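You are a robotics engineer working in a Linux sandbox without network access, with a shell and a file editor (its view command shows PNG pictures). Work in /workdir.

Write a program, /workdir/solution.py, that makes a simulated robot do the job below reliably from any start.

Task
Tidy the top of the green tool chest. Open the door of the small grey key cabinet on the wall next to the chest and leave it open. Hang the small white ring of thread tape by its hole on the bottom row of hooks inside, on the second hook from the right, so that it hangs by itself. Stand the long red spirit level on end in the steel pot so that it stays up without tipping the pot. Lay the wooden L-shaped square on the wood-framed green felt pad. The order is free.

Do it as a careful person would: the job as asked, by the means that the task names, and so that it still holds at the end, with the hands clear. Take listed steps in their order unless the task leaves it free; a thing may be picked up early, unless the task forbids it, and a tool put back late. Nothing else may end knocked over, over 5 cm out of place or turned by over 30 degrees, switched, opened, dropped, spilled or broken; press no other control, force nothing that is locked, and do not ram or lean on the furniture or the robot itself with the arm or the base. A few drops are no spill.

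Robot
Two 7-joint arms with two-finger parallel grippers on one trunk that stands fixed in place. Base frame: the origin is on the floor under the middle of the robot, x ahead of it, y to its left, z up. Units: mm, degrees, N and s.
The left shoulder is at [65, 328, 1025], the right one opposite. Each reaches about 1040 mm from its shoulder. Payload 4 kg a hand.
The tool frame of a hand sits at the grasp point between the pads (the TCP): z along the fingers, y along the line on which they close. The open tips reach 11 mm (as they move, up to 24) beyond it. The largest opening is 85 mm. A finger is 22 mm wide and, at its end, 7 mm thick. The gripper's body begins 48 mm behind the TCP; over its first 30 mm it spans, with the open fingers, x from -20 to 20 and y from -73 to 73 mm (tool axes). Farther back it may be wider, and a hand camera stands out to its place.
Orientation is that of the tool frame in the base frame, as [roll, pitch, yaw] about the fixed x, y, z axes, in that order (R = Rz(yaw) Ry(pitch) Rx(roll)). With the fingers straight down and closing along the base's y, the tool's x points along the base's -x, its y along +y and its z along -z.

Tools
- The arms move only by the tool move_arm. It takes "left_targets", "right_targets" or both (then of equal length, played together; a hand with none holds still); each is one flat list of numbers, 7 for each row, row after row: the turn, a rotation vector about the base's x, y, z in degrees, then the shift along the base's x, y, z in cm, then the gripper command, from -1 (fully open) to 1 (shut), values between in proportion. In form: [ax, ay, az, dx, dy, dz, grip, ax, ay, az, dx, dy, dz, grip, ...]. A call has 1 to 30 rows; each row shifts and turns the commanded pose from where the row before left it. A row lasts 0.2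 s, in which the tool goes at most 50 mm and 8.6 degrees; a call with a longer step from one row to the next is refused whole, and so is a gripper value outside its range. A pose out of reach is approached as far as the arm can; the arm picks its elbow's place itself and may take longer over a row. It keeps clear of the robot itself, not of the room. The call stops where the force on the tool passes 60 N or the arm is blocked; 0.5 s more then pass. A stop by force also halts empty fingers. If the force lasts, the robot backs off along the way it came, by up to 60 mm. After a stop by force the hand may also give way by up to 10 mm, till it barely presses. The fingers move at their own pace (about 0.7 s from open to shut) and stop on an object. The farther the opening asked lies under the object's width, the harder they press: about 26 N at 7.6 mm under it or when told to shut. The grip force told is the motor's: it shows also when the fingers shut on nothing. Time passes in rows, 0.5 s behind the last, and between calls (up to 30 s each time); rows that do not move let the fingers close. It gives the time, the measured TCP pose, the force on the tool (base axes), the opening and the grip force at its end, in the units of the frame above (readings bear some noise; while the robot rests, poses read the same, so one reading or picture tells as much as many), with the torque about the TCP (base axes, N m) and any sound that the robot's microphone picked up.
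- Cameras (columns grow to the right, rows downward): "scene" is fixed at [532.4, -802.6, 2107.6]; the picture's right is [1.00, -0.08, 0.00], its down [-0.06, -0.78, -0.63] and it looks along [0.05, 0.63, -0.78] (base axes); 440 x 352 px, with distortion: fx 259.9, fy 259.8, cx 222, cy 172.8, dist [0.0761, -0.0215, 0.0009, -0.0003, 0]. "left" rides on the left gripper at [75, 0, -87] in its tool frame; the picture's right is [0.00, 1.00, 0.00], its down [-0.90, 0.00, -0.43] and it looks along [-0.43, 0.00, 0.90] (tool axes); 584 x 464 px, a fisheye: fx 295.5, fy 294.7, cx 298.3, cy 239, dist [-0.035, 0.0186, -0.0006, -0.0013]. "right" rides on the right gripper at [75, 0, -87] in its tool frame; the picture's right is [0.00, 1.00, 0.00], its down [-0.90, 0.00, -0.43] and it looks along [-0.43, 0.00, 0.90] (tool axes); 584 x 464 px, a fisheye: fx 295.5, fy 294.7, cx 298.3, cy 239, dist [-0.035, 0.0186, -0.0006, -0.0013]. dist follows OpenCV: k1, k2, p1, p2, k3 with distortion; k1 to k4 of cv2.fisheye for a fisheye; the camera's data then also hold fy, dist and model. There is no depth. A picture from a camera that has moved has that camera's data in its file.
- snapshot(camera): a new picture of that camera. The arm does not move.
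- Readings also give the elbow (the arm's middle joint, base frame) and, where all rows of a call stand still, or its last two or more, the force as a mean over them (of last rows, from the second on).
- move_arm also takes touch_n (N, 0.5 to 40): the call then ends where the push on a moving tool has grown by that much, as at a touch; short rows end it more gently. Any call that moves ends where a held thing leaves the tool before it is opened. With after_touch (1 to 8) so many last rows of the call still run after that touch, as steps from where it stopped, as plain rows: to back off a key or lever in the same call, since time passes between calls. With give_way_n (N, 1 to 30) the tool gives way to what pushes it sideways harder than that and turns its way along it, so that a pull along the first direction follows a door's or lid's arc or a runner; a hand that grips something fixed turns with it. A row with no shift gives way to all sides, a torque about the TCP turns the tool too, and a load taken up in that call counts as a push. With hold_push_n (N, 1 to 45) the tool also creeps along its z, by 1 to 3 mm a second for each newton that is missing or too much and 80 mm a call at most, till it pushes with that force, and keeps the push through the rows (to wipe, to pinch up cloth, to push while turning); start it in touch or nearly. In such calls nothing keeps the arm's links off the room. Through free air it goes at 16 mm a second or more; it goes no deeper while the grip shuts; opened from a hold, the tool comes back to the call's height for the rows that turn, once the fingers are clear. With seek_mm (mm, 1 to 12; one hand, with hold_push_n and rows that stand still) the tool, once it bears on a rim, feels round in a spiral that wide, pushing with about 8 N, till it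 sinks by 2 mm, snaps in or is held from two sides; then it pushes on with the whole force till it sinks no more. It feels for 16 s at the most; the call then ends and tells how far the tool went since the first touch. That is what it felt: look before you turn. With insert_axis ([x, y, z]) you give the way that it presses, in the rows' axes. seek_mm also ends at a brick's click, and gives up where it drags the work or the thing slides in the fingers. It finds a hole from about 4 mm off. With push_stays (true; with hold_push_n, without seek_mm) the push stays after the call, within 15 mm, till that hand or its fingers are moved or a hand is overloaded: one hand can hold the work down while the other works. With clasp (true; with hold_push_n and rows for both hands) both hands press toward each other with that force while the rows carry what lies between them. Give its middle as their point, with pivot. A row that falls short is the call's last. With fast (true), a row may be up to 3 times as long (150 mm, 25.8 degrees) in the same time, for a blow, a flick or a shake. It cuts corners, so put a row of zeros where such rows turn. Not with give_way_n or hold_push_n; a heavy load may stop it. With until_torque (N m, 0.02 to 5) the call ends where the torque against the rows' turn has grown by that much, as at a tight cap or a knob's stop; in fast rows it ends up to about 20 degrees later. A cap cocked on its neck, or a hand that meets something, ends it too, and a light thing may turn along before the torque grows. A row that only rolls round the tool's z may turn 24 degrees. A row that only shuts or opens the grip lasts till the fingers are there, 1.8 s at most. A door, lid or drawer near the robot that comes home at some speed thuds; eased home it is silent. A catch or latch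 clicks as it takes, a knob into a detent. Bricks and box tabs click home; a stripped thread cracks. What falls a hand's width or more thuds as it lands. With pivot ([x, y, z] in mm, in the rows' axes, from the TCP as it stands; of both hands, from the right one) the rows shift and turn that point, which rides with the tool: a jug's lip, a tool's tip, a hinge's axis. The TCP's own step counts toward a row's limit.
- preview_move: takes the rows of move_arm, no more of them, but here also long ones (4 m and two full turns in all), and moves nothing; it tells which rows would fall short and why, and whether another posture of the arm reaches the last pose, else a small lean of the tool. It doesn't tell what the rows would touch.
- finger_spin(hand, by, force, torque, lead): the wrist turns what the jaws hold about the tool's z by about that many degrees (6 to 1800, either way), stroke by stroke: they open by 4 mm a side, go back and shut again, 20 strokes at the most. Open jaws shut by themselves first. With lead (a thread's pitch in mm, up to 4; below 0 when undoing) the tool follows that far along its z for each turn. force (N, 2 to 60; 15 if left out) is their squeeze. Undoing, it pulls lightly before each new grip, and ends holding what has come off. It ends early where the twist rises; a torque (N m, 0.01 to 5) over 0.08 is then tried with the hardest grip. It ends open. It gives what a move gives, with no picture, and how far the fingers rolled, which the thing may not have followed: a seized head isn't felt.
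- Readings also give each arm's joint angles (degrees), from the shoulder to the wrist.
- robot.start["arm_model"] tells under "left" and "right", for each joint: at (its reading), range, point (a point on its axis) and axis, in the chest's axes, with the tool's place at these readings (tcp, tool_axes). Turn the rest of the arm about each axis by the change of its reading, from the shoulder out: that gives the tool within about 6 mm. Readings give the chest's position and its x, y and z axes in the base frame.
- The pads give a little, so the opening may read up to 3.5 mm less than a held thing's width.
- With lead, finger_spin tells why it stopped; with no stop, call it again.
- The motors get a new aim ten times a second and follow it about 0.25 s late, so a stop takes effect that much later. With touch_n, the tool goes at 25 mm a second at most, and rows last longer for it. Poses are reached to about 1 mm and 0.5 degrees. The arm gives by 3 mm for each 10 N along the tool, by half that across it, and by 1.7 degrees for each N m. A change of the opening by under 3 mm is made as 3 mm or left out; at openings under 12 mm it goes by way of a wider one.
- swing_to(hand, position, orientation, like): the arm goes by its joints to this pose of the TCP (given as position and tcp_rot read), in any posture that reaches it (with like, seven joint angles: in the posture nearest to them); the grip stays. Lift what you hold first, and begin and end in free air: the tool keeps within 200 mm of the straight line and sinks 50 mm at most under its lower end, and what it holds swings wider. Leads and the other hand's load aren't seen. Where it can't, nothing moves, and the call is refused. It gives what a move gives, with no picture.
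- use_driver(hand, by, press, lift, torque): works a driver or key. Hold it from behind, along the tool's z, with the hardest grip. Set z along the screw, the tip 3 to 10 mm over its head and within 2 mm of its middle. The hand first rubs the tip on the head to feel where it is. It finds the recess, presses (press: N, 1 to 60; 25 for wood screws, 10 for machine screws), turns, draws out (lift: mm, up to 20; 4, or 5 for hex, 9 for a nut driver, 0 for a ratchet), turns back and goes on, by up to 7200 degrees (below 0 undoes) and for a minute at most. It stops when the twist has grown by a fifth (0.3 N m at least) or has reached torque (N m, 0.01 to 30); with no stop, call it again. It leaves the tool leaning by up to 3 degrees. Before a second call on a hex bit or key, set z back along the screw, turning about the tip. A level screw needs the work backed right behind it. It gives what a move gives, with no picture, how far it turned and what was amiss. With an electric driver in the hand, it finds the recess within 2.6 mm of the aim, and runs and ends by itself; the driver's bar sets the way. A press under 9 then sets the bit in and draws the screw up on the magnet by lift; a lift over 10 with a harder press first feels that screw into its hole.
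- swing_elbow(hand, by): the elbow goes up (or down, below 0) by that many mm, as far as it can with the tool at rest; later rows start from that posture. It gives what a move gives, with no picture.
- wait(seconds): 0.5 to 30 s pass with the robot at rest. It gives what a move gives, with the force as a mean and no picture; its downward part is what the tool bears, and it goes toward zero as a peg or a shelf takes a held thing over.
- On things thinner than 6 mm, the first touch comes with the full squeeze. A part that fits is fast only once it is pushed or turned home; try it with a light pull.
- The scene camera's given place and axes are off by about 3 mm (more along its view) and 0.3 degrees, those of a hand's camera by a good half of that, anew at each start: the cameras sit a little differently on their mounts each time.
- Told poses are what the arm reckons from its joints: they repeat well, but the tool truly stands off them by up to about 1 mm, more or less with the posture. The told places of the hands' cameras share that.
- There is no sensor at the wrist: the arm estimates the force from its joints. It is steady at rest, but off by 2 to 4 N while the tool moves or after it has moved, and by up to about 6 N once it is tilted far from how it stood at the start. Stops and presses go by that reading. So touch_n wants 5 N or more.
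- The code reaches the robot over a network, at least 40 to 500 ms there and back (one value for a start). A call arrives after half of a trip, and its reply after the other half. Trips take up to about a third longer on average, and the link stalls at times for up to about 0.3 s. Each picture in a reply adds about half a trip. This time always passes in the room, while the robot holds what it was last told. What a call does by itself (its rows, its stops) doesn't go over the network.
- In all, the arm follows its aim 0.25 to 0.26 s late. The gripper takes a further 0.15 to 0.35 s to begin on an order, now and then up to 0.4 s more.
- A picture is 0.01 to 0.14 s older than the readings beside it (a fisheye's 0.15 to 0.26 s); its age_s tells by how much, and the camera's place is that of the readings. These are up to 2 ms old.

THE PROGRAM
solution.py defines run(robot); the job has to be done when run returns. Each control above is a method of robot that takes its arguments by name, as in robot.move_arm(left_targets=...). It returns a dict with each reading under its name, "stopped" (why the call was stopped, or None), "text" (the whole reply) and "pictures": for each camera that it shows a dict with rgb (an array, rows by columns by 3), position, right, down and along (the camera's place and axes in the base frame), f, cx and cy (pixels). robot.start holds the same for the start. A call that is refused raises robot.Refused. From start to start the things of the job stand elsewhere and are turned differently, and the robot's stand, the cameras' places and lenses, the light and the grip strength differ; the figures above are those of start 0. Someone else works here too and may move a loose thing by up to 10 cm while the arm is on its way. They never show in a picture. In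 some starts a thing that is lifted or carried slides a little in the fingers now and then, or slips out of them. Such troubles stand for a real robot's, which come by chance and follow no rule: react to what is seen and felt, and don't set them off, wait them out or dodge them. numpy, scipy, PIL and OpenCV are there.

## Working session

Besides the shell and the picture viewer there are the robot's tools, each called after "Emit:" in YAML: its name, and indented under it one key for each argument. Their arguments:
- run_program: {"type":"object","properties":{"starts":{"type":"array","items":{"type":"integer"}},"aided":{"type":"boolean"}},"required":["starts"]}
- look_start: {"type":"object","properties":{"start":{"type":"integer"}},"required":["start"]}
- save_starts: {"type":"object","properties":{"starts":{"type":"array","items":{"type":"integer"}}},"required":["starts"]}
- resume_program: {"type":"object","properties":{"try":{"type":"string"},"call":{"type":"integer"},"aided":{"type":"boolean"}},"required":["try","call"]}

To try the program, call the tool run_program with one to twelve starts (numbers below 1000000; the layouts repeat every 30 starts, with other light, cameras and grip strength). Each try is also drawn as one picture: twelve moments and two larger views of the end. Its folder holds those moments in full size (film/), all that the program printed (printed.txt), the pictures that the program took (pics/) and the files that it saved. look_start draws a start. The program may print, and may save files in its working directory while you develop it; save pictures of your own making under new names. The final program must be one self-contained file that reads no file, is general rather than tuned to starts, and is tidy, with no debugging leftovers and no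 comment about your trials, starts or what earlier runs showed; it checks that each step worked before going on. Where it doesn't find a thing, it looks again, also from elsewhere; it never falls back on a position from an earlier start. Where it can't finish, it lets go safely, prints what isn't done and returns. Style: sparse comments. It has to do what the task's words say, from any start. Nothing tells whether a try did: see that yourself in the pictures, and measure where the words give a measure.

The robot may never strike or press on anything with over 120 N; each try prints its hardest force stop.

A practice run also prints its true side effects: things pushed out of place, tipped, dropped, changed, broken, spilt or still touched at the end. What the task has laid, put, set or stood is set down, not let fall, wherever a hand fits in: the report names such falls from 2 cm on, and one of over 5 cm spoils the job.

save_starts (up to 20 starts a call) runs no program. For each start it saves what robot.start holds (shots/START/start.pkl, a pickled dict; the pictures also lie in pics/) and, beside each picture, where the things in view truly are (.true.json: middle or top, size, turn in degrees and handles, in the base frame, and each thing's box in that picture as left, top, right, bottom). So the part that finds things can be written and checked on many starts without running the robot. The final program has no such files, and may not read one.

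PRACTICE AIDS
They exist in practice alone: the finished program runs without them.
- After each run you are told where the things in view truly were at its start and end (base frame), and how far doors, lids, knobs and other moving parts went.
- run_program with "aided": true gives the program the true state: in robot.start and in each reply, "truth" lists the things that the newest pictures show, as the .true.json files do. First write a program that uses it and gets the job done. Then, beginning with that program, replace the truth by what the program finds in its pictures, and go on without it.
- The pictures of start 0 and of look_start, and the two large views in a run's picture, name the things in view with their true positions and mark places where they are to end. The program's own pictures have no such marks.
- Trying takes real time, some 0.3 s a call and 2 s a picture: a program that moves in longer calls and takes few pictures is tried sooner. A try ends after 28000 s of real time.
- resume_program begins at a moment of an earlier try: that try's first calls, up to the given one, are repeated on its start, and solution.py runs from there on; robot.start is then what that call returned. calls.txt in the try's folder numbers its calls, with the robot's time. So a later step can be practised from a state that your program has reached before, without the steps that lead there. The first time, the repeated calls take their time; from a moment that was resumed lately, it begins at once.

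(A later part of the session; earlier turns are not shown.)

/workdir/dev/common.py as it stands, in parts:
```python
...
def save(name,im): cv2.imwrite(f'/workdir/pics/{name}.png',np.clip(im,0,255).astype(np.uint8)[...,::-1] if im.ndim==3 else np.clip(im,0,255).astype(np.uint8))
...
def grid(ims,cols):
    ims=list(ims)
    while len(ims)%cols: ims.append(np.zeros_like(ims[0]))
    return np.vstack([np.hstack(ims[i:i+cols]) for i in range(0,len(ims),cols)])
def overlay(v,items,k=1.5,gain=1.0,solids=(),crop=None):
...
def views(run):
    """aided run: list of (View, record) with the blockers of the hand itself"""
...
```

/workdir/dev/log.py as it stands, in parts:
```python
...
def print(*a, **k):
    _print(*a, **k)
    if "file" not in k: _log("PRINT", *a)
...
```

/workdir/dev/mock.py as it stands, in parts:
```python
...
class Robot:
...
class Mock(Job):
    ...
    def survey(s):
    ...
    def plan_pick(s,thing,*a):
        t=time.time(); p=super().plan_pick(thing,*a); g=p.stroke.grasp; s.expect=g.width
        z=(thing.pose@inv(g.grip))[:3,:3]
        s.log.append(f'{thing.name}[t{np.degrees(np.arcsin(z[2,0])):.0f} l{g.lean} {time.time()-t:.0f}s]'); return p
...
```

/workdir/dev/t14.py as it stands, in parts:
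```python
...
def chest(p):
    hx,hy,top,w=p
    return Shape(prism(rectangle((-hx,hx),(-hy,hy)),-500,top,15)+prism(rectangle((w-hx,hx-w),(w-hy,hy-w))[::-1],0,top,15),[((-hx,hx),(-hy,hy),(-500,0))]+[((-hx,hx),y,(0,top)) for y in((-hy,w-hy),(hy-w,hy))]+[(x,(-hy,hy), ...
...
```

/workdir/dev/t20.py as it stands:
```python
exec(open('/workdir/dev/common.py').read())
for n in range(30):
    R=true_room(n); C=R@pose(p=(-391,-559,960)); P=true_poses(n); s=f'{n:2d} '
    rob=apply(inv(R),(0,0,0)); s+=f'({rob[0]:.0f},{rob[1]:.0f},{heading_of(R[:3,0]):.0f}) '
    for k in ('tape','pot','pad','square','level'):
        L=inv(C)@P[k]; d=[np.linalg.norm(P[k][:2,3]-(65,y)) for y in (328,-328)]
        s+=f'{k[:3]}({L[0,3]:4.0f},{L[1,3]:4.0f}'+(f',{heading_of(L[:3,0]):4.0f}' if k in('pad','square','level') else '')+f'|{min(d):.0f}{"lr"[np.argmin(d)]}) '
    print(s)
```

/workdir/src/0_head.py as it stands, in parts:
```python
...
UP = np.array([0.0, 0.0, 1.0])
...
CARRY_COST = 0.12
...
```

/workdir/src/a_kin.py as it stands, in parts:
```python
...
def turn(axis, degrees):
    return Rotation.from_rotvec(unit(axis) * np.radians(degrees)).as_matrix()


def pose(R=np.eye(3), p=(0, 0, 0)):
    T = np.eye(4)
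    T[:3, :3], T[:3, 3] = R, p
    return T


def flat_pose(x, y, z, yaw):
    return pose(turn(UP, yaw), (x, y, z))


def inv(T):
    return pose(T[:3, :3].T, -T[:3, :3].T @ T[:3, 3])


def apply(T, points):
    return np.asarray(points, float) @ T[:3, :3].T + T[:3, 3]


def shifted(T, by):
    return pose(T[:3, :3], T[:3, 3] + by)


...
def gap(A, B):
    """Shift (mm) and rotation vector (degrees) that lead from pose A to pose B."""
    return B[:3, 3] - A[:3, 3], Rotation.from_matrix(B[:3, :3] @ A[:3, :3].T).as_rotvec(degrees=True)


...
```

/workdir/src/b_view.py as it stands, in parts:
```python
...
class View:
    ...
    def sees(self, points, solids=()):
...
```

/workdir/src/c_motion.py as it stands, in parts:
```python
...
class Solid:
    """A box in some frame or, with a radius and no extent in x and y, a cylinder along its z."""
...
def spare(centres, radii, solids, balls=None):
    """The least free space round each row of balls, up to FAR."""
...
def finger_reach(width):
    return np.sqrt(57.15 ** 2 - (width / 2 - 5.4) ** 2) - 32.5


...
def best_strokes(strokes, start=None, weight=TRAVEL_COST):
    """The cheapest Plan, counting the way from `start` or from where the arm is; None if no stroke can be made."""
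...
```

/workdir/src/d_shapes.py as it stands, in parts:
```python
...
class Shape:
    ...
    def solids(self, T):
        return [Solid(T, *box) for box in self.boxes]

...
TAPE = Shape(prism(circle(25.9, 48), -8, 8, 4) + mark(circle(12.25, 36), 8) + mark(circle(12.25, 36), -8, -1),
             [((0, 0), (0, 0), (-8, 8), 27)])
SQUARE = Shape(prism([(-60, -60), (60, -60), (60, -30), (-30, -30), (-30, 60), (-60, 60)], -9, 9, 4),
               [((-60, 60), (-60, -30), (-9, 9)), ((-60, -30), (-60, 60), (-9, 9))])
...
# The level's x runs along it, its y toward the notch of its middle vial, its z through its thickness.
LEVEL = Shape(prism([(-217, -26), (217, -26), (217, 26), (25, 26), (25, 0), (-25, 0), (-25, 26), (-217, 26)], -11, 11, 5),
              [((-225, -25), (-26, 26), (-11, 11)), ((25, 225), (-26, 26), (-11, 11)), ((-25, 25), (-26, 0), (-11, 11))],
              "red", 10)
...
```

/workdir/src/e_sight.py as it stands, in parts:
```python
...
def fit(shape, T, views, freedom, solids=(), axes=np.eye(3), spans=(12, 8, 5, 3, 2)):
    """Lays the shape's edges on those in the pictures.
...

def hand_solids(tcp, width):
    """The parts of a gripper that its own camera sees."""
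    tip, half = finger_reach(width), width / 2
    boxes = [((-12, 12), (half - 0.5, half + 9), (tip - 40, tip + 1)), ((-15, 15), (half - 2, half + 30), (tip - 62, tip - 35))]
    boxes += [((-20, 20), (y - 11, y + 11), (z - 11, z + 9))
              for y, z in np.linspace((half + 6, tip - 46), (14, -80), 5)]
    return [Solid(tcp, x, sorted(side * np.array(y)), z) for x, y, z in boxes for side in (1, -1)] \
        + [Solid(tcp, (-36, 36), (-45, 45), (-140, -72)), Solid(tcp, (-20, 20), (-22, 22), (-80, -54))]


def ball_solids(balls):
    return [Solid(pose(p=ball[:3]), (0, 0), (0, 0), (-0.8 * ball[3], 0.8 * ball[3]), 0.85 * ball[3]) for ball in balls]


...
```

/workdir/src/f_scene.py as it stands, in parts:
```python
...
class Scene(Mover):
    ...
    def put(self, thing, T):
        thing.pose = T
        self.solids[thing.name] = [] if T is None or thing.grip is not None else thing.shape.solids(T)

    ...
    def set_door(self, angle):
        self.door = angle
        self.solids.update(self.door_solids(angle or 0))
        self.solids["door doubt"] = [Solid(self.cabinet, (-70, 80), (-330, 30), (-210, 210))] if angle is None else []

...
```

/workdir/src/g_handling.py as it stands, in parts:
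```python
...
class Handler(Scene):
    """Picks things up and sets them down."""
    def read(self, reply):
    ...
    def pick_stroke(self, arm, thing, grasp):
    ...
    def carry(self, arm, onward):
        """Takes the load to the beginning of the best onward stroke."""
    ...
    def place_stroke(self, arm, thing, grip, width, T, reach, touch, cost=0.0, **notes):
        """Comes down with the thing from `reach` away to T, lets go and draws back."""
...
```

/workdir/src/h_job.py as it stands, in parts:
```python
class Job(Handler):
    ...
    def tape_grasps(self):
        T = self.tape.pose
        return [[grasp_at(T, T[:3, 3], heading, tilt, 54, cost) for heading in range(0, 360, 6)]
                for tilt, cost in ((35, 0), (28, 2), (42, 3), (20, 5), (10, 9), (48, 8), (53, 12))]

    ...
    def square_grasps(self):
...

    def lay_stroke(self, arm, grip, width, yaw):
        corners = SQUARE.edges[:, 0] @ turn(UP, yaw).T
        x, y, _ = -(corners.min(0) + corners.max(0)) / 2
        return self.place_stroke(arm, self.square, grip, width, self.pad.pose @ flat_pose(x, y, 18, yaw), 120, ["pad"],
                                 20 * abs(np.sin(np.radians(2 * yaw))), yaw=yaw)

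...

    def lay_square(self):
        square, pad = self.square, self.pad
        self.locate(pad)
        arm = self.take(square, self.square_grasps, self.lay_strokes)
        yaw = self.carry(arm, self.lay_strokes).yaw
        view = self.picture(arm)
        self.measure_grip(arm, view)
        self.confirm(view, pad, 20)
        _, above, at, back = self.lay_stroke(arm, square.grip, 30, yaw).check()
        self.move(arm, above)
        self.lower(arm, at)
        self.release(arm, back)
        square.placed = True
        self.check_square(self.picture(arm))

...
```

View /workdir/pics/m.png

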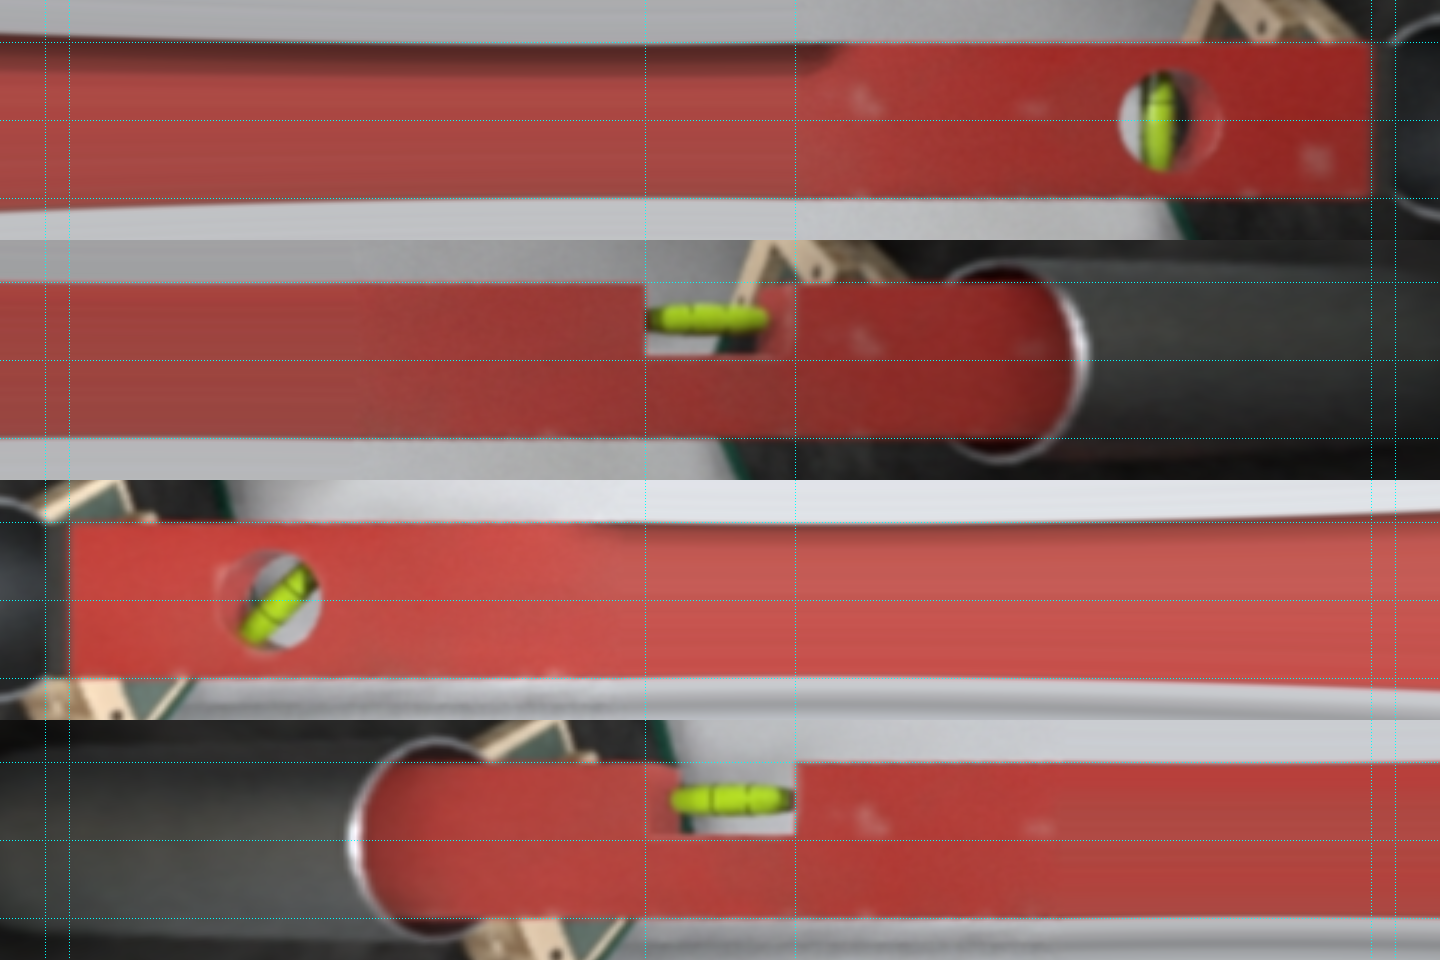

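```bash
cd /workdir && export OMP_NUM_THREADS=1 OPENBLAS_NUM_THREADS=1 && sed -i 's/(25, 26), (25, 0), (-25, 0), (-25, 26)/(25, 26), (25, 2), (-25, 2), (-25, 26)/; s/((-25, 25), (-26, 0), (-11, 11))/((-25, 25), (-26, 2), (-11, 11))/' src/d_shapes.py && cat > dev/t27.py <<'E'
exec(open('/workdir/dev/common.py').read())
ims=[]
for run in sys.argv[1:]:
    for v,r in views(run):
        for n,a in r['arms'].items():
            k=a['load']
            if not k or k not in r['true']: continue
            sh=dict(tape=TAPE,square=SQUARE,level=LEVEL)[k]
            true=apply(inv(a['tcp']),r['true'][k]['centre']); out=[]
            for sw in (6,2,0):
                f=fit(sh,a['tcp']@a['nominal'],[v],(6,0,6,0,sw,0),axes=a['tcp'][:3,:3],spans=(8,5,3,2,1.5))
                g=inv(a['tcp'])@f.pose
                out.append(f"{f.share:.2f} {g[:3,3]-true} {gap(a['nominal'],g)[1][1]:.1f}")
            print(run[-2:],r['call'],k,'own' if n==r['cam'] else 'other','slid',true-a['nominal'][:3,3],'|',' | '.join(out))
            if k=='square': ims.append(overlay(v,[(sh,pose((a['tcp']@a['nominal'])[:3,:3],r['true'][k]['centre']))],k=1.2))
save('m',grid(ims,2))
E
python3 dev/t27.py 015_start27 015_start4 015_start12
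```

```text
27 40 tape own slid [-0.1  0.   0.1] | 0.97 [-1.1 -0.  -0.7] 0.2 | 0.97 [-1.1 -0.  -0.7] 0.1 | 0.97 [-1.1 -0.  -0.7] 0.0
27 48 tape own slid [-0.5  0.5  0.2] | 0.99 [ 0.1 -0.5  0.1] -0.4 | 0.99 [ 0.1 -0.5  0.2] -0.1 | 0.99 [ 0.1 -0.5  0.2] -0.0
27 51 tape own slid [-0.1  0.3 -0.1] | 0.97 [ 0.2 -0.3  0.6] -0.3 | 0.97 [ 0.2 -0.3  0.7] -0.1 | 0.97 [ 0.2 -0.3  0.7] 0.0
27 72 square own slid [ 0.2 -0.   1.1] | 0.88 [-1.1  0.   1.2] -0.6 | 0.88 [-1.2  0.   1.4] -0.4 | 0.88 [-1.4  0.   1.5] 0.0
27 78 square own slid [0.2 0.5 0.4] | 0.99 [-1.8 -0.5  0.9] 0.9 | 0.99 [-1.7 -0.5  0.8] 0.6 | 0.99 [-1.5 -0.5  0.5] -0.0
27 98 level own slid [ 3.  -0.2  5.9] | 1.00 [-4.4  0.2  0. ] -1.5 | 1.00 [-4.4  0.2  1. ] -0.7 | 1.00 [-4.4  0.2  1.7] 0.0
27 109 level other slid [ 8.6 -1.1  7.9] | 0.13 [-0.1  1.1 -9.4] 0.3 | 0.11 [-0.4  1.1 -9.5] 0.3 | 0.11 [ -0.3   1.1 -10.5] 0.0
27 112 level other slid [9.2 0.1 8.1] | 0.10 [-1.6 -0.1 -8.8] 0.6 | 0.10 [-1.6 -0.1 -9.5] 0.4 | 0.10 [ -1.5  -0.1 -10.6] 0.0
t4 41 tape own slid [ 1.   0.4 -0.1] | 1.00 [-0.6 -0.4 -0.2] -0.4 | 1.00 [-0.5 -0.4 -0.2] -0.2 | 1.00 [-0.4 -0.4 -0.3] -0.0
t4 46 tape own slid [ 0.6 -0.7  0.2] | 0.89 [-0.2  0.7  0.7] -0.7 | 0.89 [-0.   0.7  0.6] -0.3 | 0.89 [0.1 0.7 0.5] -0.0
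t4 49 tape own slid [ 0.6 -0.7  0.2] | 0.71 [-0.6  0.7  1.4] -0.6 | 0.71 [-0.5  0.7  1.4] -0.2 | 0.75 [-0.5  0.7  1.3] -0.0
t4 52 tape own slid [ 0.5 -0.   0.4] | 0.63 [-0.5  0.   1.2] -1.3 | 0.62 [-0.4  0.   1.1] -0.3 | 0.62 [-0.3  0.   1. ] -0.0
t4 55 tape own slid [ 0.9  0.1 -0.1] | 0.62 [-1.8 -0.1  2.9] -1.6 | 0.63 [-1.3 -0.1  2.4] -0.4 | 0.63 [-1.1 -0.1  2.3] 0.0
t4 58 tape own slid [ 1.2  0.1 -0.6] | 0.89 [ 0.4 -0.1  1. ] 0.2 | 0.89 [ 0.4 -0.1  1.1] 0.1 | 0.89 [ 0.3 -0.1  1.1] 0.0
t4 61 tape own slid [1.  0.1 0.2] | 0.94 [ 0.4 -0.1  0.4] -0.3 | 0.94 [ 0.4 -0.1  0.4] -0.1 | 0.94 [ 0.5 -0.1  0.3] 0.0
t4 81 square own slid [0.8 0.7 0.1] | 0.70 [-1.3 -0.7 -0.4] 0.6 | 0.68 [-1.3 -0.7 -0.1] 0.2 | 0.73 [-1.3 -0.7  0. ] 0.0
t4 87 square own slid [ 0.1  0.6 -0.2] | 0.76 [-1.2 -0.6  0.2] 1.0 | 0.73 [-1.2 -0.6  0.6] 0.4 | 0.68 [-1.2 -0.6  0.8] 0.0
t4 106 level own slid [ 2.8 -0.1 -1.8] | 1.00 [-3.9  0.1  1.5] 0.3 | 1.00 [-3.9  0.1  1.4] 0.2 | 1.00 [-3.9  0.1  1.2] -0.0
t4 115 level other slid [ 2.7  0.9 -1.6] | 1.00 [ 1.8 -0.9  0.1] 0.3 | 1.00 [ 1.8 -0.9  0.1] 0.2 | 1.00 [ 1.8 -0.9  0.8] 0.0
t4 118 level other slid [ 2.8  0.4 -1.7] | 1.00 [ 1.7 -0.4  0.1] 0.2 | 1.00 [ 1.7 -0.4  0.2] 0.2 | 1.00 [ 1.7 -0.4  0.6] 0.0
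12 62 tape own slid [-0.6 -0.5 -1.9] | 0.99 [0.4 0.5 0.2] -0.8 | 0.99 [0.4 0.5 0.3] -0.2 | 0.99 [0.4 0.5 0.3] 0.0
12 67 tape own slid [-0.4 -0.4 -1.2] | 1.00 [0.5 0.4 1.1] -0.8 | 1.00 [0.5 0.4 1.2] -0.2 | 1.00 [0.5 0.4 1.2] 0.0
12 70 tape own slid [-0.3 -0.8 -1.4] | 0.99 [0.4 0.8 1.4] -0.4 | 0.99 [0.4 0.8 1.5] -0.1 | 0.99 [0.4 0.8 1.5] -0.0
12 90 square own slid [-0.  -0.  -2.2] | 0.47 [-1.   0.   1.9] 0.1 | 0.47 [-1.   0.   1.9] 0.1 | 0.47 [-1.   0.   1.9] -0.0
12 94 square own slid [-0.6  0.3 -1. ] | 0.51 [-4.4 -0.3  2.4] -5.4 | 0.33 [-0.7 -0.3  0.6] -0.3 | 0.33 [-0.5 -0.3  0.5] -0.0
12 169 level own slid [ 2.1  0.5 -1.5] | 1.00 [-4.3 -0.5  2.2] 0.3 | 1.00 [-4.1 -0.5  2. ] 0.1 | 1.00 [-4.  -0.5  1.7] 0.0
```

View /workdir/pics/m.png

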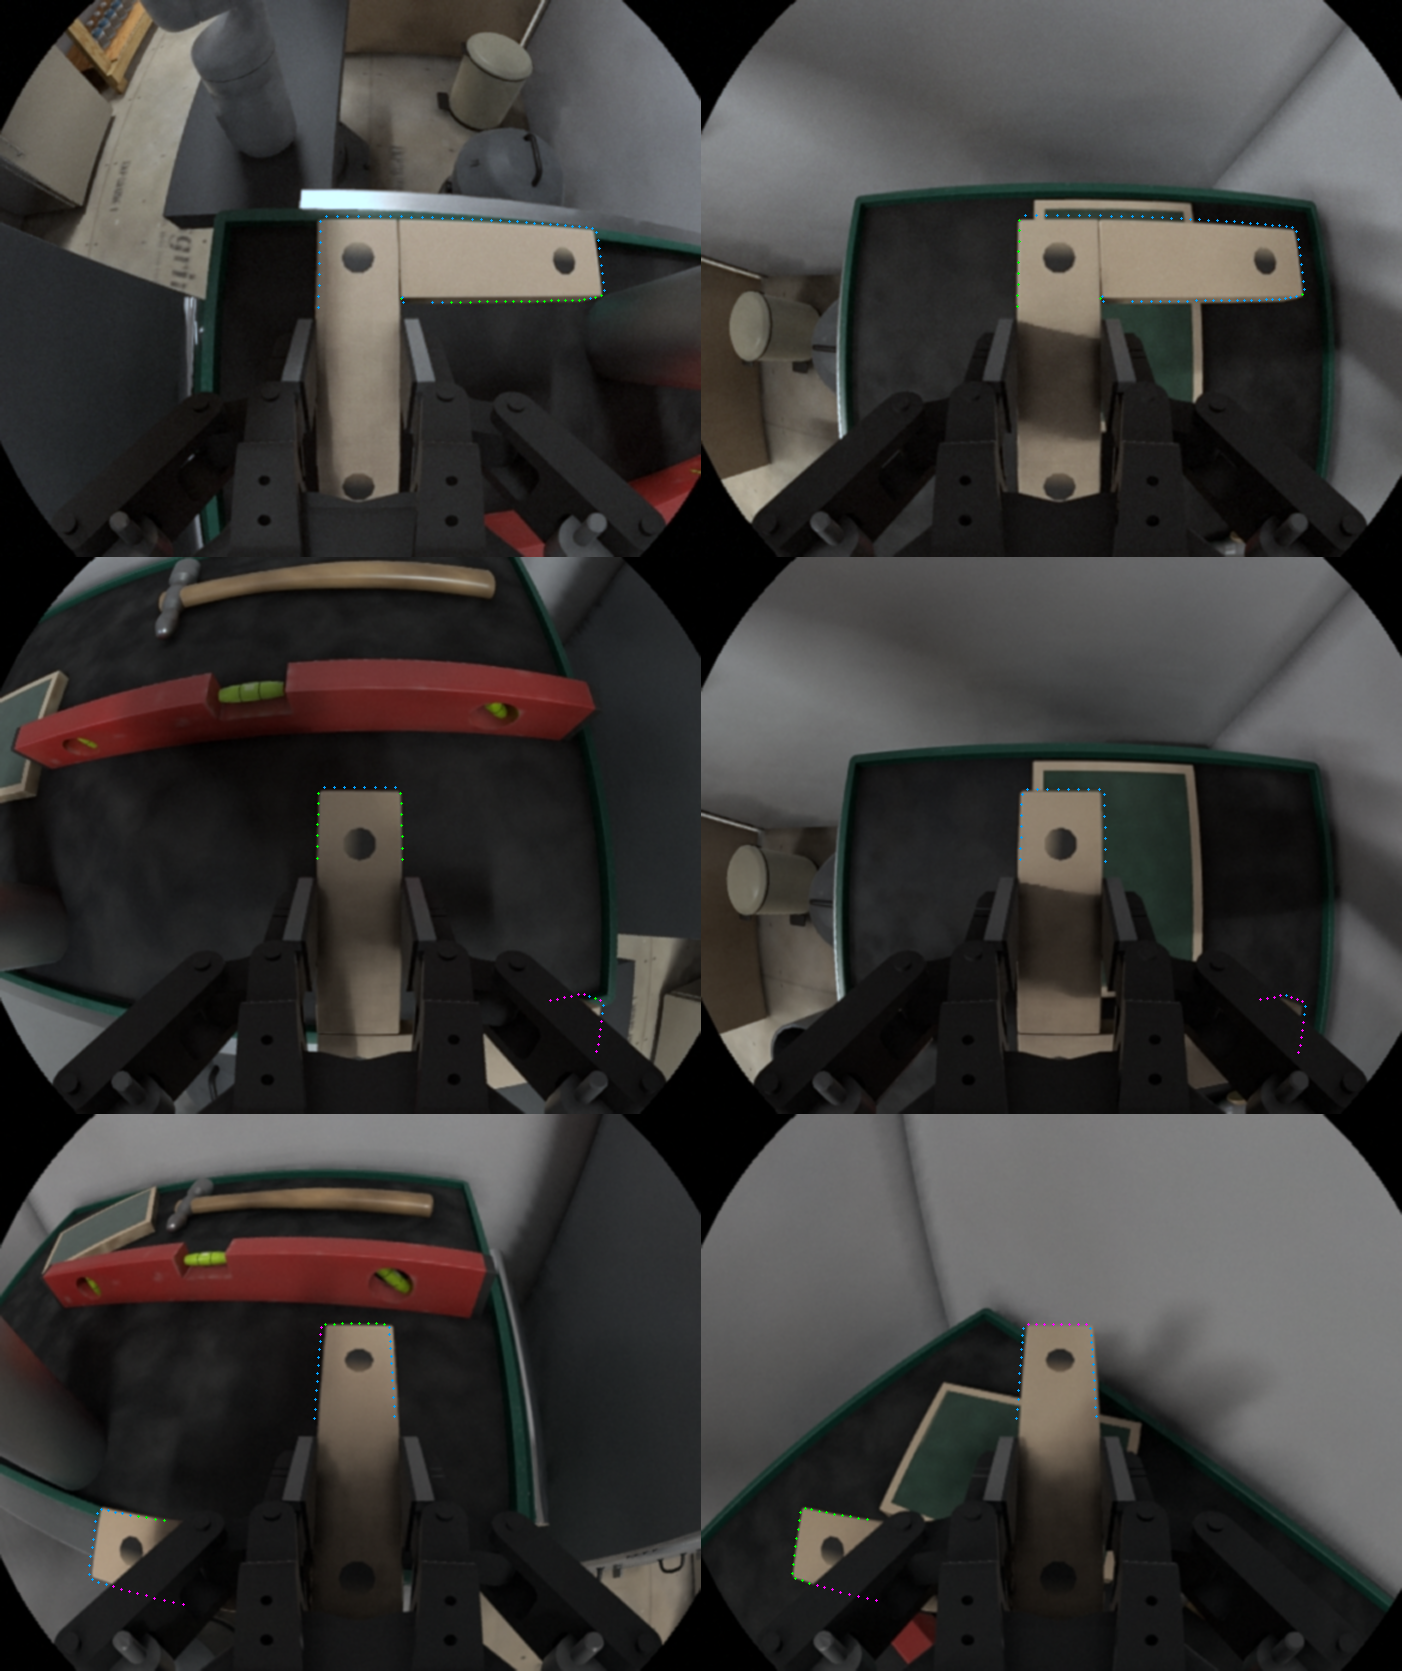

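```bash
cd /workdir && export OMP_NUM_THREADS=1 OPENBLAS_NUM_THREADS=1 && python3 - <<'E'
import re
p='/workdir/src/e_sight.py'; s=open(p).read()
old=s[s.index('def hand_solids'):s.index('def ball_solids')]
new='''def hand_solids(tcp, width):
    """The parts of a gripper that its own camera sees."""
    tip, half = finger_reach(width), width / 2
    boxes = [((-12, 12), (half - 0.5, half + 9), (tip - 40, tip + 1)),
             ((-15, 15), (half - 2, half + 30), (tip - 62, tip - 35))]
    for ends, x, r in ((((half + 6, tip - 46), (14, -80)), 20, 10), (((half + 26, tip - 50), (62, -72 - half / 2)), 13, 8)):
        boxes += [((-x, x), (y - r, y + r), (z - r, z + r)) for y, z in np.linspace(*ends, 6)]
    return [Solid(tcp, x, sorted(side * np.array(y)), z) for x, y, z in boxes for side in (1, -1)] \\
        + [Solid(tcp, (-36, 36), (-45, 45), (-140, -72)), Solid(tcp, (-20, 20), (-22, 22), (-80, -54))]


'''
open(p,'w').write(s.replace(old,new))
E
cat > dev/t28.py <<'E'
exec(open('/workdir/dev/common.py').read())
ims=[]
def rays(v):
    u,w=np.meshgrid(np.arange(0,584,1.),np.arange(232,464,1.)); d=(np.stack([u,w],-1)-v.centre)/v.focal
    td=np.linalg.norm(d,axis=-1); t=td.copy()
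    for _ in range(5): t=td/(1+v.dist[0]*t**2+v.dist[1]*t**4)
    return np.concatenate([d/(td[...,None]+1e-9)*np.sin(t)[...,None],np.cos(t)[...,None]],-1)@v.pose[:3,:3].T
for v,r in views('015_start27'):
    if r['call'] in (26,48,57,68,78,98):
        seen=v.sees(v.eye+300*rays(v)).astype(np.uint8)
        im=np.clip((v.rgb[232:]/255)**0.6*300,0,255); im[cv2.morphologyEx(seen,cv2.MORPH_GRADIENT,np.ones((2,2)))>0]=(255,255,0)
        ims.append(im); print(r['arm']['opening'])
save('m',grid(ims,2))
E
python3 dev/t28.py
```

```text
62.0
52.8
66.0
62.0
30.0
22.0
```

View /workdir/pics/m.png

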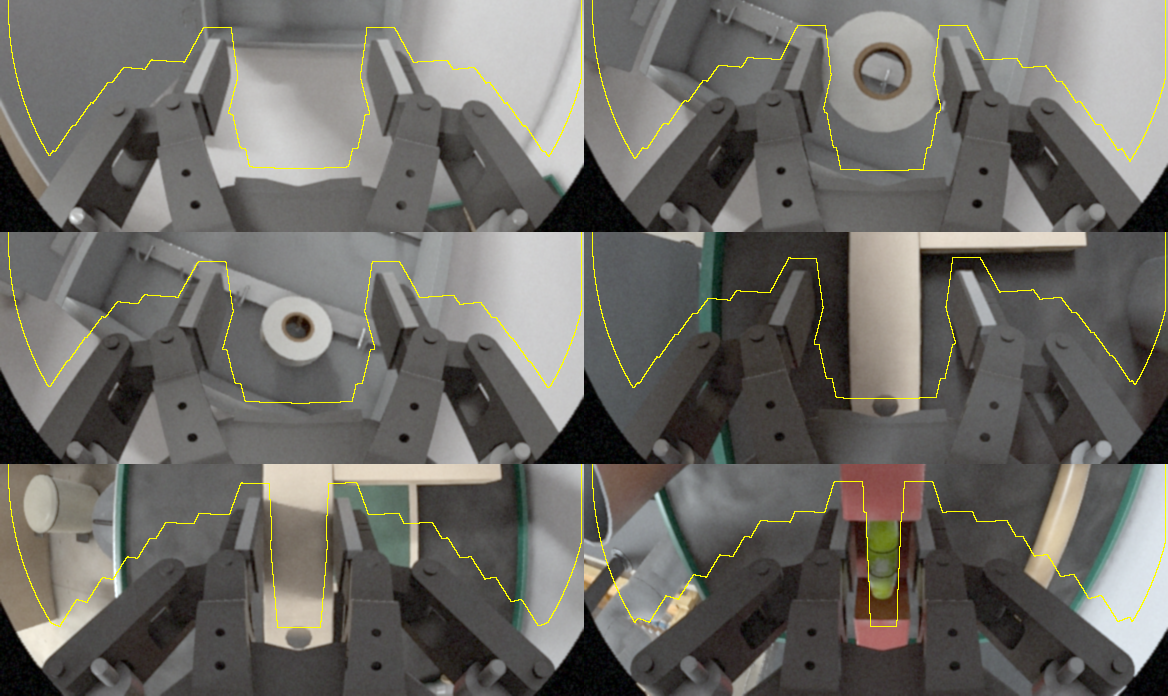

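```bash
cd /workdir && cat dev/t19.py; cat dev/mock.py; python3 dev/t20.py
```

```text
exec(open('/workdir/dev/mock.py').read().split("if __name__")[0])
n=int(sys.argv[1]); r=Robot(n); j=Mock(r,n); j.survey(); j.set_door(98)
for a in j.arms: a.settled=False
for g in j.tape_grasps():
  for a in j.arms:
    out=[]
    for k,gr in enumerate(g):
        st=j.pick_stroke(a,j.tape,gr); T=st.legs[0][0]
        if not all(a.kin.reaches(t) for t in [st.first]+[t for t,_ in st.legs]): continue
        hand=min(sp.hand(Ts[:,:3,:3],Ts[:,:3,3]).min() for Ts,sp in st.steps())
        c=st.rehearse()[0]
        w=[x for x in why(j,a,T=T,width=85,top=5) if not (x[2]=='mat0' and x[1][0]=='f') and x[2][:5]!='other'][0]
        out.append(f'{k*15}:{hand:.0f}{w[1:] if hand<0 else ""}'+(f'c{c[0]:.0f}' if len(c) else ''))
    print(a.name,g[0].cost,' '.join(out))
"""Kinematic mock: perfect perception, real planning. usage: mock.py starts... [-v] [-m seed (move things)]"""
exec(open('/workdir/dev/common.py').read())
VERB='-v' in sys.argv
class Refused(Exception): pass
class Robot:
    Refused=Refused
    def __init__(s,n):
        s.start=start(n); s.job=None; s.calls=0; s.t=0; s.open={'left':85.,'right':85.}; s.least={}
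        s.q={a:np.array(s.start[a+'_joint angles']) for a in ('left','right')}
    def reply(s,stopped=None):
        s.calls+=1; r={'stopped':stopped}
        for a in s.job.arms:
            T=a.kin.forward(s.q[a.name]); r[a.name+'_joint angles']=s.q[a.name]; r[a.name+'_position']=T[:3,3]
            r[a.name+'_tcp_rot']=roll_pitch_yaw(T[:3,:3]); r[a.name+'_opening']=s.open[a.name]
        return r
    def wait(s,seconds): s.t+=seconds; return s.reply()
    def swing_to(s,hand,position,orientation,like):
        s.t+=1+.045*np.abs(s.q[hand]-like).max(); s.q[hand]=np.array(like); return s.reply()
    def move_arm(s,left_targets=None,right_targets=None,touch_n=None):
        a=s.job.arms[left_targets is None]; rows=np.reshape(left_targets or right_targets,(-1,7)); T=a.kin.forward(s.q[a.name])
        w=(1-rows[0,6])/2*85; stop=None
        s.open[a.name]=w if w>0 else s.job.expect
        for r in rows:
            T=pose(Rotation.from_rotvec(r[:3],degrees=True).as_matrix()@T[:3,:3],T[:3,3]+10*r[3:6]); s.t+=.2
            s.q[a.name]=a.kin.track(s.q[a.name],T)[0][0]
            if touch_n==5 and T[2,3]<s.job.floor: stop='touch'; break
        return s.reply(stop)
class Mock(Job):
    def __init__(s,r,n):
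        r.job=s; s.n=n; super().__init__(r); s.expect=33; s.log=[]
    def picture(s,arm): s.robot.t+=.8; return True
    def survey(s):
        s.set_chest(true_room(s.n)@pose(p=(-391,-559,960))); P=true_poses(s.n)
        s.solids['clutter']=[Solid(s.chest,(-345,345),(-235,235),(0,140))]
        g=s.chest_views()
        assert next(g,None), 'no chest view'
        if '-m' in sys.argv:
            rng=np.random.default_rng(int(sys.argv[sys.argv.index('-m')+1])*100+s.n); th={t.name:t for t in s.things}
            ham=[Solid(s.chest,(-290,28),(-198,-82),(0,32))]
            for k in rng.permutation(list(P)):
                for _ in range(30):
                    a=rng.uniform(0,360); T=shifted(P[k],turn(UP,a)[:,0]*rng.uniform(40,100)); T[:3,:3]=turn(UP,rng.uniform(-25,25))@T[:3,:3]
                    pts=apply(T,th[k].shape.edges[:,0]); pts[:,2]=968; L=apply(inv(s.chest),pts)
                    if abs(L[:,0]).max()<330 and abs(L[:,1]).max()<218 and min(so.distance(pts).min() for so in ham+[x for j in P if j!=k for x in th[j].shape.solids(P[j])])>12: P[k]=T; break
        for t in s.things: s.put(t,P[t.name])
        s.solids['clutter']=[Solid(s.chest,(-290,28),(-198,-82),(0,32))]
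    def find_cabinet(s): assert next(s.cabinet_views(),None); s.door=0; s.set_cabinet(s.cabinet)
    def measure_door(s,v): return s.door
    def measure_hooks(s,v): return True
    def measure_grip(s,*a): pass
    def confirm(s,*a): pass
    def check_tape(s,v): pass
    check_square=check_level=check_tape
    def lower(s,arm,at): s.floor=at[2,3]; super().lower(arm,at)
    def plan_pick(s,thing,*a):
        t=time.time(); p=super().plan_pick(thing,*a); g=p.stroke.grasp; s.expect=g.width
        z=(thing.pose@inv(g.grip))[:3,:3]
        s.log.append(f'{thing.name}[t{np.degrees(np.arcsin(z[2,0])):.0f} l{g.lean} {time.time()-t:.0f}s]'); return p
    def travel(s,plan):
        who=sys._getframe(1).f_code.co_name; t=s.robot.t
        a=super().travel(plan); s.log.append(f'{who[:4]}:{a.name[0]}{plan.cost:.0f}' + (f'({s.robot.t-t:.0f}s)' if VERB else '')); return a
    def park(s,arm,*a):
        q=arm.q; super().park(arm,*a)
        if (q!=arm.q).any(): s.log.append('P'+arm.name[0])
    def drive(s,arm,goals):
        try: super().drive(arm,goals)
        except Trouble:
            sp=s.present_space(arm); sp.other=s.other(arm).balls()
            print('NOWAY',arm.name,arm.q,sp(arm.q),why(s,arm,arm.q),'->',goals[0],sp(goals),why(s,arm,goals[0])); raise
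    def attempt(s,step,tries): return super().attempt(step,1)
    def set_aside(s,arm): s.log.append('ASIDE'); super().set_aside(arm)
def why(job,arm,q=None,T=None,width=None,load=None,top=3):
    out=[]; width=width or arm.opening
    if q is not None:
        J,_,R,p=arm.kin.chain(q); parts={'link':link_balls(J)}
    else: R,p=T[None,:3,:3],T[None,:3,3]; parts={}
    parts['body']=carried(gripper_balls(width),R,p); parts['fing']=carried(finger_balls(width),R,p)
    if arm.load: parts['load']=carried(arm.load.balls_at(arm.load.grip),R,p)
    ob=job.other(arm).balls()
    for n,(c,r) in parts.items():
        for k,g in job.solids.items():
            for i,so in enumerate(g):
                d=so.distance(c[0])-r; out.append((round(d.min(),1),f'{n}{d.argmin()}',f'{k}{i}'))
        d=cdist(c[0],ob[:,:3])-r[:,None]-ob[:,3]; i,k=np.unravel_index(d.argmin(),d.shape); out.append((round(d.min(),1),f'{n}{i}',f'other{k}'))
    return [(float(a),b,c) for a,b,c in sorted(out)[:top]]
if __name__=='__main__':
    args=sys.argv[1:]
    if '-m' in args: del args[args.index('-m'):args.index('-m')+2]
    for n in [int(a) for a in args if a[0]!='-']:
        t=time.time(); r=Robot(n); j=Mock(r,n); print(n,end=' '); j.run(); print('    ',' '.join(j.log),f'| calls {r.calls} sim {r.t:.0f} cpu {time.time()-t:.0f}',flush=True)
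 0 (-690,271,45) tap( 212, 120|820r) pot(  97, 165|699r) pad( 231, -10,  -0|911r) squ(-136, 131, 125|547r) lev( -94,  20,  -0|661r) 
 1 (-790,171,45) tap( 211, 120|863l) pot( 111, 148|759r) pad( 152,-121,-150|933r) squ(-242, 132,  26|469r) lev( -94,  20,  -0|654r) 
 2 (-790,171,45) tap( 211, 120|863l) pot( 102, 117|765r) pad( 212, -75,-179|955r) squ( -52, 132, 114|622r) lev( -94,  20,  -0|654r) 
 3 (-690,271,45) tap( 211, 120|819r) pot( 115, 155|719r) pad( 231, -72, -82|950r) squ( -12, 148,-101|622r) lev( -94,  20,  -0|661r) 
 4 (-890,171,0) tap( 211, 120|704r) pot( 107, 170|589r) pad( 231, -10,   0|782r) squ(-200, 140, 179|351r) lev( -94,  20,   0|511r) 
 5 (-690,271,45) tap( 212, 120|820r) pot(  91, 116|723r) pad( 175, -94, 166|924r) squ(-172, 128,  12|527r) lev( -94,  20,  -0|661r) 
 6 (-840,221,0) tap( 211, 120|681r) pot( 131, 107|620r) pad( 231, -10,   0|769r) squ( -94, 139, 179|427r) lev( -94,  20,   0|520r) 
 7 (-790,171,90) tap( 211, 120|614l) pot(  68,  98|584l) pad( 224,-101, -20|821l) squ( -60, 144,-159|521l) lev( -94,  20,   0|645l) 
 8 (-740,221,45) tap( 211, 120|838r) pot( 123, 177|734r) pad( 232, -10,  -0|922r) squ(-118, 146, -11|549r) lev( -94,  20,  -0|654r) 
 9 (-690,271,45) tap( 212, 120|820r) pot( 114, 187|702r) pad( 165,-102, -83|922r) squ( -94, 151, 101|560r) lev( -94,  20,  -0|661r) 
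10 (-790,171,45) tap( 211, 120|863l) pot( 110, 154|756r) pad( 159, -97,-161|924r) squ( -58, 137,  84|614r) lev( -94,  20,  -0|654r) 
11 (-790,171,45) tap( 211, 120|863l) pot( -20, 167|633r) pad( 141,-134, 168|933r) squ(-218, 135,  83|485r) lev( -94,  20,  -0|654r) 
12 (-790,171,45) tap( 211, 120|863l) pot( -17, 186|627r) pad( 162,-112,-151|936r) squ(-187, 156, -84|496r) lev( -94,  20,  -0|654r) 
13 (-740,221,45) tap( 211, 120|838r) pot( 124, 134|755r) pad( 136,-136,-178|926r) squ( -83, 156,  30|569r) lev(-104,  47,-179|627r) 
14 (-740,221,45) tap( 211, 120|838r) pot( 112, 115|754r) pad( 114,-119, -95|898r) squ( -22, 156, -96|618r) lev( -94,  20,  -0|654r) 
15 (-690,271,45) tap( 212, 120|820r) pot(  99, 124|724r) pad( 231, -10,  -0|911r) squ( -49, 157,  88|589r) lev( -94,  20,  -0|661r) 
16 (-690,271,45) tap( 212, 120|820r) pot(  68, 131|695r) pad( 231, -10,  -0|911r) squ( -80, 141, -23|577r) lev( -94,  20,  -0|661r) 
17 (-690,271,45) tap( 212, 120|820r) pot( 108, 152|715r) pad( 156,-116,-104|926r) squ( -35, 115, -91|627r) lev( -94,  20,  -0|661r) 
18 (-690,271,45) tap( 212, 120|820r) pot(  49, 102|698r) pad( 226, -78,  87|950r) squ(-146, 137,-141|536r) lev( -99, -12,-173|684r) 
19 (-790,271,90) tap( 211, 120|704l) pot(  -2, 145|624l) pad( 219,-113,-167|925l) squ(-160, 137,  -1|634l) lev( -94,  20,   0|745l) 
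20 (-740,221,45) tap( 211, 120|838r) pot( 101, 176|714r) pad( 232, -10,  -0|922r) squ(-155, 124, -79|536r) lev( -94,  20,  -0|654r) 
21 (-740,221,45) tap( 211, 120|838r) pot( 126, 189|732r) pad( 232, -10,  -0|922r) squ(-212, 145,  97|482r) lev(-104,  -2,-173|663r) 
22 (-740,171,45) tap( 211, 120|816r) pot( 102, 156|703r) pad( 166,-122, 155|906r) squ( -17, 118,  -0|617r) lev( -94,  20,  -0|617r) 
23 (-890,171,0) tap( 211, 120|704r) pot( 134, 131|629r) pad( 231, -10,   0|782r) squ(-132, 127, -22|408r) lev( -94,  20,   0|511r) 
24 (-690,271,45) tap( 212, 120|820r) pot(  -1,  87|671r) pad( 202,-107, 149|952r) squ(-178, 155,  26|502r) lev( -94,  20,  -0|661r) 
25 (-740,221,45) tap( 211, 120|838r) pot( 113, 122|751r) pad( 232, -10,  -0|922r) squ( -47, 163,  69|594r) lev( -94,  20,  -0|654r) 
26 (-790,171,45) tap( 211, 120|863l) pot( 118, 103|785r) pad( 137,-121,  98|922r) squ( -83, 145,  54|588r) lev( -94,  20,  -0|654r) 
27 (-840,221,0) tap( 211, 120|681r) pot( -53, 151|447r) pad( 231, -10,   0|769r) squ(-197, 157, -88|349r) lev( -94,  20,   0|520r) 
28 (-690,271,45) tap( 212, 120|820r) pot(  84, 154|695r) pad( 221, -89, -98|954r) squ(-126, 142, 107|545r) lev( -94,  20,  -0|661r) 
29 (-740,171,45) tap( 211, 120|816r) pot( 101, 101|726r) pad( 166, -98, -94|891r) squ( -61, 140, 117|568r) lev( -94,  20,  -0|617r) 
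```

```bash
cd /workdir && export OMP_NUM_THREADS=1 OPENBLAS_NUM_THREADS=1 && python3 - <<'E'
p='/workdir/src/h_job.py'; s=open(p).read()
old=s[s.index('    def lay_stroke('):s.index('    def lay_square(')]
new='''    def lay_stroke(self, arm, grip, width, yaw, side):
        """Lays the square within the pad's outline: in the middle or toward one end."""
        corners = SQUARE.edges[:, 0] @ turn(UP, yaw).T
        (x, y, _), (length, breadth, _) = -(corners.min(0) + corners.max(0)) / 2, np.ptp(corners, axis=0)
        T = self.pad.pose @ flat_pose(x + side * max(85 - length / 2, 0), y, 18, yaw)
        return self.place_stroke(arm, self.square, grip, width, T, 120, ["pad"],
                                 12 * abs(side) + 5 * max(breadth - 122, 0), way=(yaw, side))

    def lay_strokes(self, arm, grip, width):
        ways = [*product((0, 90, 180, 270), (0, 1, -1)), *product((30, 45, 60, 210, 225, 240), [0])]
        return [self.lay_stroke(arm, grip, width, *way) for way in ways]

'''
s=s.replace(old,new).replace("yaw = self.carry(arm, self.lay_strokes).yaw","way = self.carry(arm, self.lay_strokes).way").replace("self.lay_stroke(arm, square.grip, 30, yaw)","self.lay_stroke(arm, square.grip, 30, *way)")
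open(p,'w').write(s)
E
cat > dev/t29.py <<'E'
exec(open('/workdir/dev/mock.py').read().split("if __name__")[0])
for yaw in range(0,181,10): print(yaw,np.ptp(SQUARE.edges[:,0]@turn(UP,yaw).T,axis=0)[:2].round(),end=' ')
print()
def both(j,thing,groups,onward):
    try: p=Handler.plan_pick(j,thing,groups,onward)
    except Trouble: return '--'
    g=p.stroke.grasp; so=j.solids; j.solids={**so,thing.name:[]}
    q=best_strokes(onward(p.stroke.arm,g.grip,g.width),p.last,CARRY_COST); j.solids=so
    return f"{p.stroke.arm.name[0]} {p.cost:.0f}+{q.cost if q else -1:.0f}"
for n in map(int,sys.argv[1:]):
    r=Robot(n); j=Mock(r,n); j.survey(); j.set_door(98)
    for a in j.arms: a.settled=False
    out=[]
    for pot in (1,0):
        if not pot: j.solids['pot']=[]
        out.append((both(j,j.tape,j.tape_grasps(),j.hang_strokes),both(j,j.square,j.square_grasps(),j.lay_strokes)))
    print(n,'tape',out[0][0],'/',out[1][0],' square',out[0][1],'/',out[1][1],flush=True)
E
(python3 dev/t29.py 0 1 2 3 8 9 10 13 > /tmp/a.txt & python3 dev/t29.py 16 17 18 20 21 24 26 28 > /tmp/b.txt; wait; cat /tmp/a.txt; tail -n +2 /tmp/b.txt)
```

```text
0 [120. 120.] 10 [139. 123.] 20 [154. 123.] 30 [164. 119.] 40 [169. 111.] 50 [169. 111.] 60 [164. 119.] 70 [154. 123.] 80 [139. 123.] 90 [120. 120.] 100 [123. 139.] 110 [123. 154.] 120 [119. 164.] 130 [111. 169.] 140 [111. 169.] 150 [119. 164.] 160 [123. 154.] 170 [123. 139.] 180 [120. 120.] 
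0 tape l 55+36 / r 7+31  square r 25+69 / r 47+25
1 tape l 50+36 / l 19+30  square r 56+26 / r 56+26
2 tape l 25+30 / l 19+30  square r 12+-1 / r 12+-1
3 tape -- / r 7+30  square r 36+51 / r 36+51
8 tape -- / l 22+30  square r 22+26 / r 22+24
9 tape -- / r 7+31  square r 21+28 / r 21+28
10 tape l 52+41 / l 19+30  square r 40+19 / r 40+19
13 tape l 53+-1 / l 22+30  square r 24+23 / r 24+23
16 tape r 10+31 / r 7+31  square r 20+51 / r 20+20
17 tape l 55+-1 / r 7+31  square r 37+20 / r 37+20
18 tape r 7+31 / r 7+31  square r 44+58 / r 54+26
20 tape l 40+36 / l 22+30  square r 69+58 / r 69+58
21 tape -- / l 22+30  square r 31+40 / r 31+40
24 tape r 7+31 / r 7+31  square r 51+42 / r 51+34
26 tape l 32+30 / l 19+30  square r 14+-1 / r 14+-1
28 tape r 28+32 / r 7+31  square r 40+37 / r 24+27
```

```bash
cd /workdir && export OMP_NUM_THREADS=1 OPENBLAS_NUM_THREADS=1 && cat > dev/t30.py <<'E'
exec(open('/workdir/dev/mock.py').read().split("if __name__")[0])
for n in map(int,sys.argv[1:]):
    r=Robot(n); j=Mock(r,n); j.survey(); j.set_door(98)
    for a in j.arms: a.settled=False
    home=j.pot.pose; out=[]; t=time.time()
    others=[s for k,g in j.solids.items() if k not in('pot','mat') for s in g]
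    for rad in (42,85):
      for a in range(0,360,45):
        T=shifted(home,j.chest[:3,:3]@turn(UP,a)[:,0]*rad)
        room=spare(apply(T,[[[0,0,-55]]]),np.array([35]),others)[0]
        if room<5: continue
        j.put(j.pot,T)
        p=best_strokes([j.pick_stroke(arm,j.tape,g) for arm in j.arms for gr in j.tape_grasps()[:6] for g in gr])
        out.append(f"{a}:"+(f"{p.stroke.arm.name[0]}{p.cost:.0f}" if p else '-'))
      out.append('|')
    print(n,' '.join(out),f'{time.time()-t:.0f}s',flush=True)
E
(python3 dev/t30.py 0 1 3 8 9 > /tmp/a.txt & python3 dev/t30.py 10 13 17 20 21 > /tmp/b.txt; wait; cat /tmp/a.txt /tmp/b.txt)
```

```text
0 | | 0s
1 | | 0s
3 | | 0s
8 | | 0s
9 | | 0s
10 | | 0s
13 | | 0s
17 | | 0s
20 | | 0s
21 | | 0s
```

```bash
cd /workdir && export OMP_NUM_THREADS=1 OPENBLAS_NUM_THREADS=1 && sed -i 's|room=spare(apply(T,\[\[\[0,0,-55\]\]\]),np.array(\[35\]),others)\[0\]|room=spare(apply(T,[[(x,y,-55) for x,y in circle(26,12)]]),np.full(12,9.5),others)[0]|' dev/t30.py && (python3 dev/t30.py 0 1 3 8 9 > /tmp/a.txt & python3 dev/t30.py 10 13 17 20 21 > /tmp/b.txt; wait; cat /tmp/a.txt /tmp/b.txt)
```

```text
0 0:- 180:r8 225:r8 270:r33 315:- | 180:r7 225:r7 270:r10 | 3s
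1 45:- 135:l23 180:l22 225:l22 270:l25 315:- | 180:r13 225:r9 | 7s
3 225:r17 270:l54 | 225:r7 | 1s
8 0:- 180:l26 225:l30 270:- | 180:r10 225:r10 270:l33 | 4s
9 225:r25 270:- 315:- | 90:r9 225:r7 270:r33 | 3s
10 0:- 180:l22 225:l22 270:l28 315:- | 225:r9 | 5s
13 45:- 90:- 135:l32 180:l26 225:l26 | 180:r7 | 3s
17 0:- 45:- 135:r22 180:r9 225:r10 270:r36 315:- | 225:r7 | 3s
20 0:- 180:r15 225:r19 270:l33 315:- | 180:r7 225:r7 270:r23 | 5s
21 225:l36 270:- 315:- | 90:r9 225:r10 270:l47 | 3s
```

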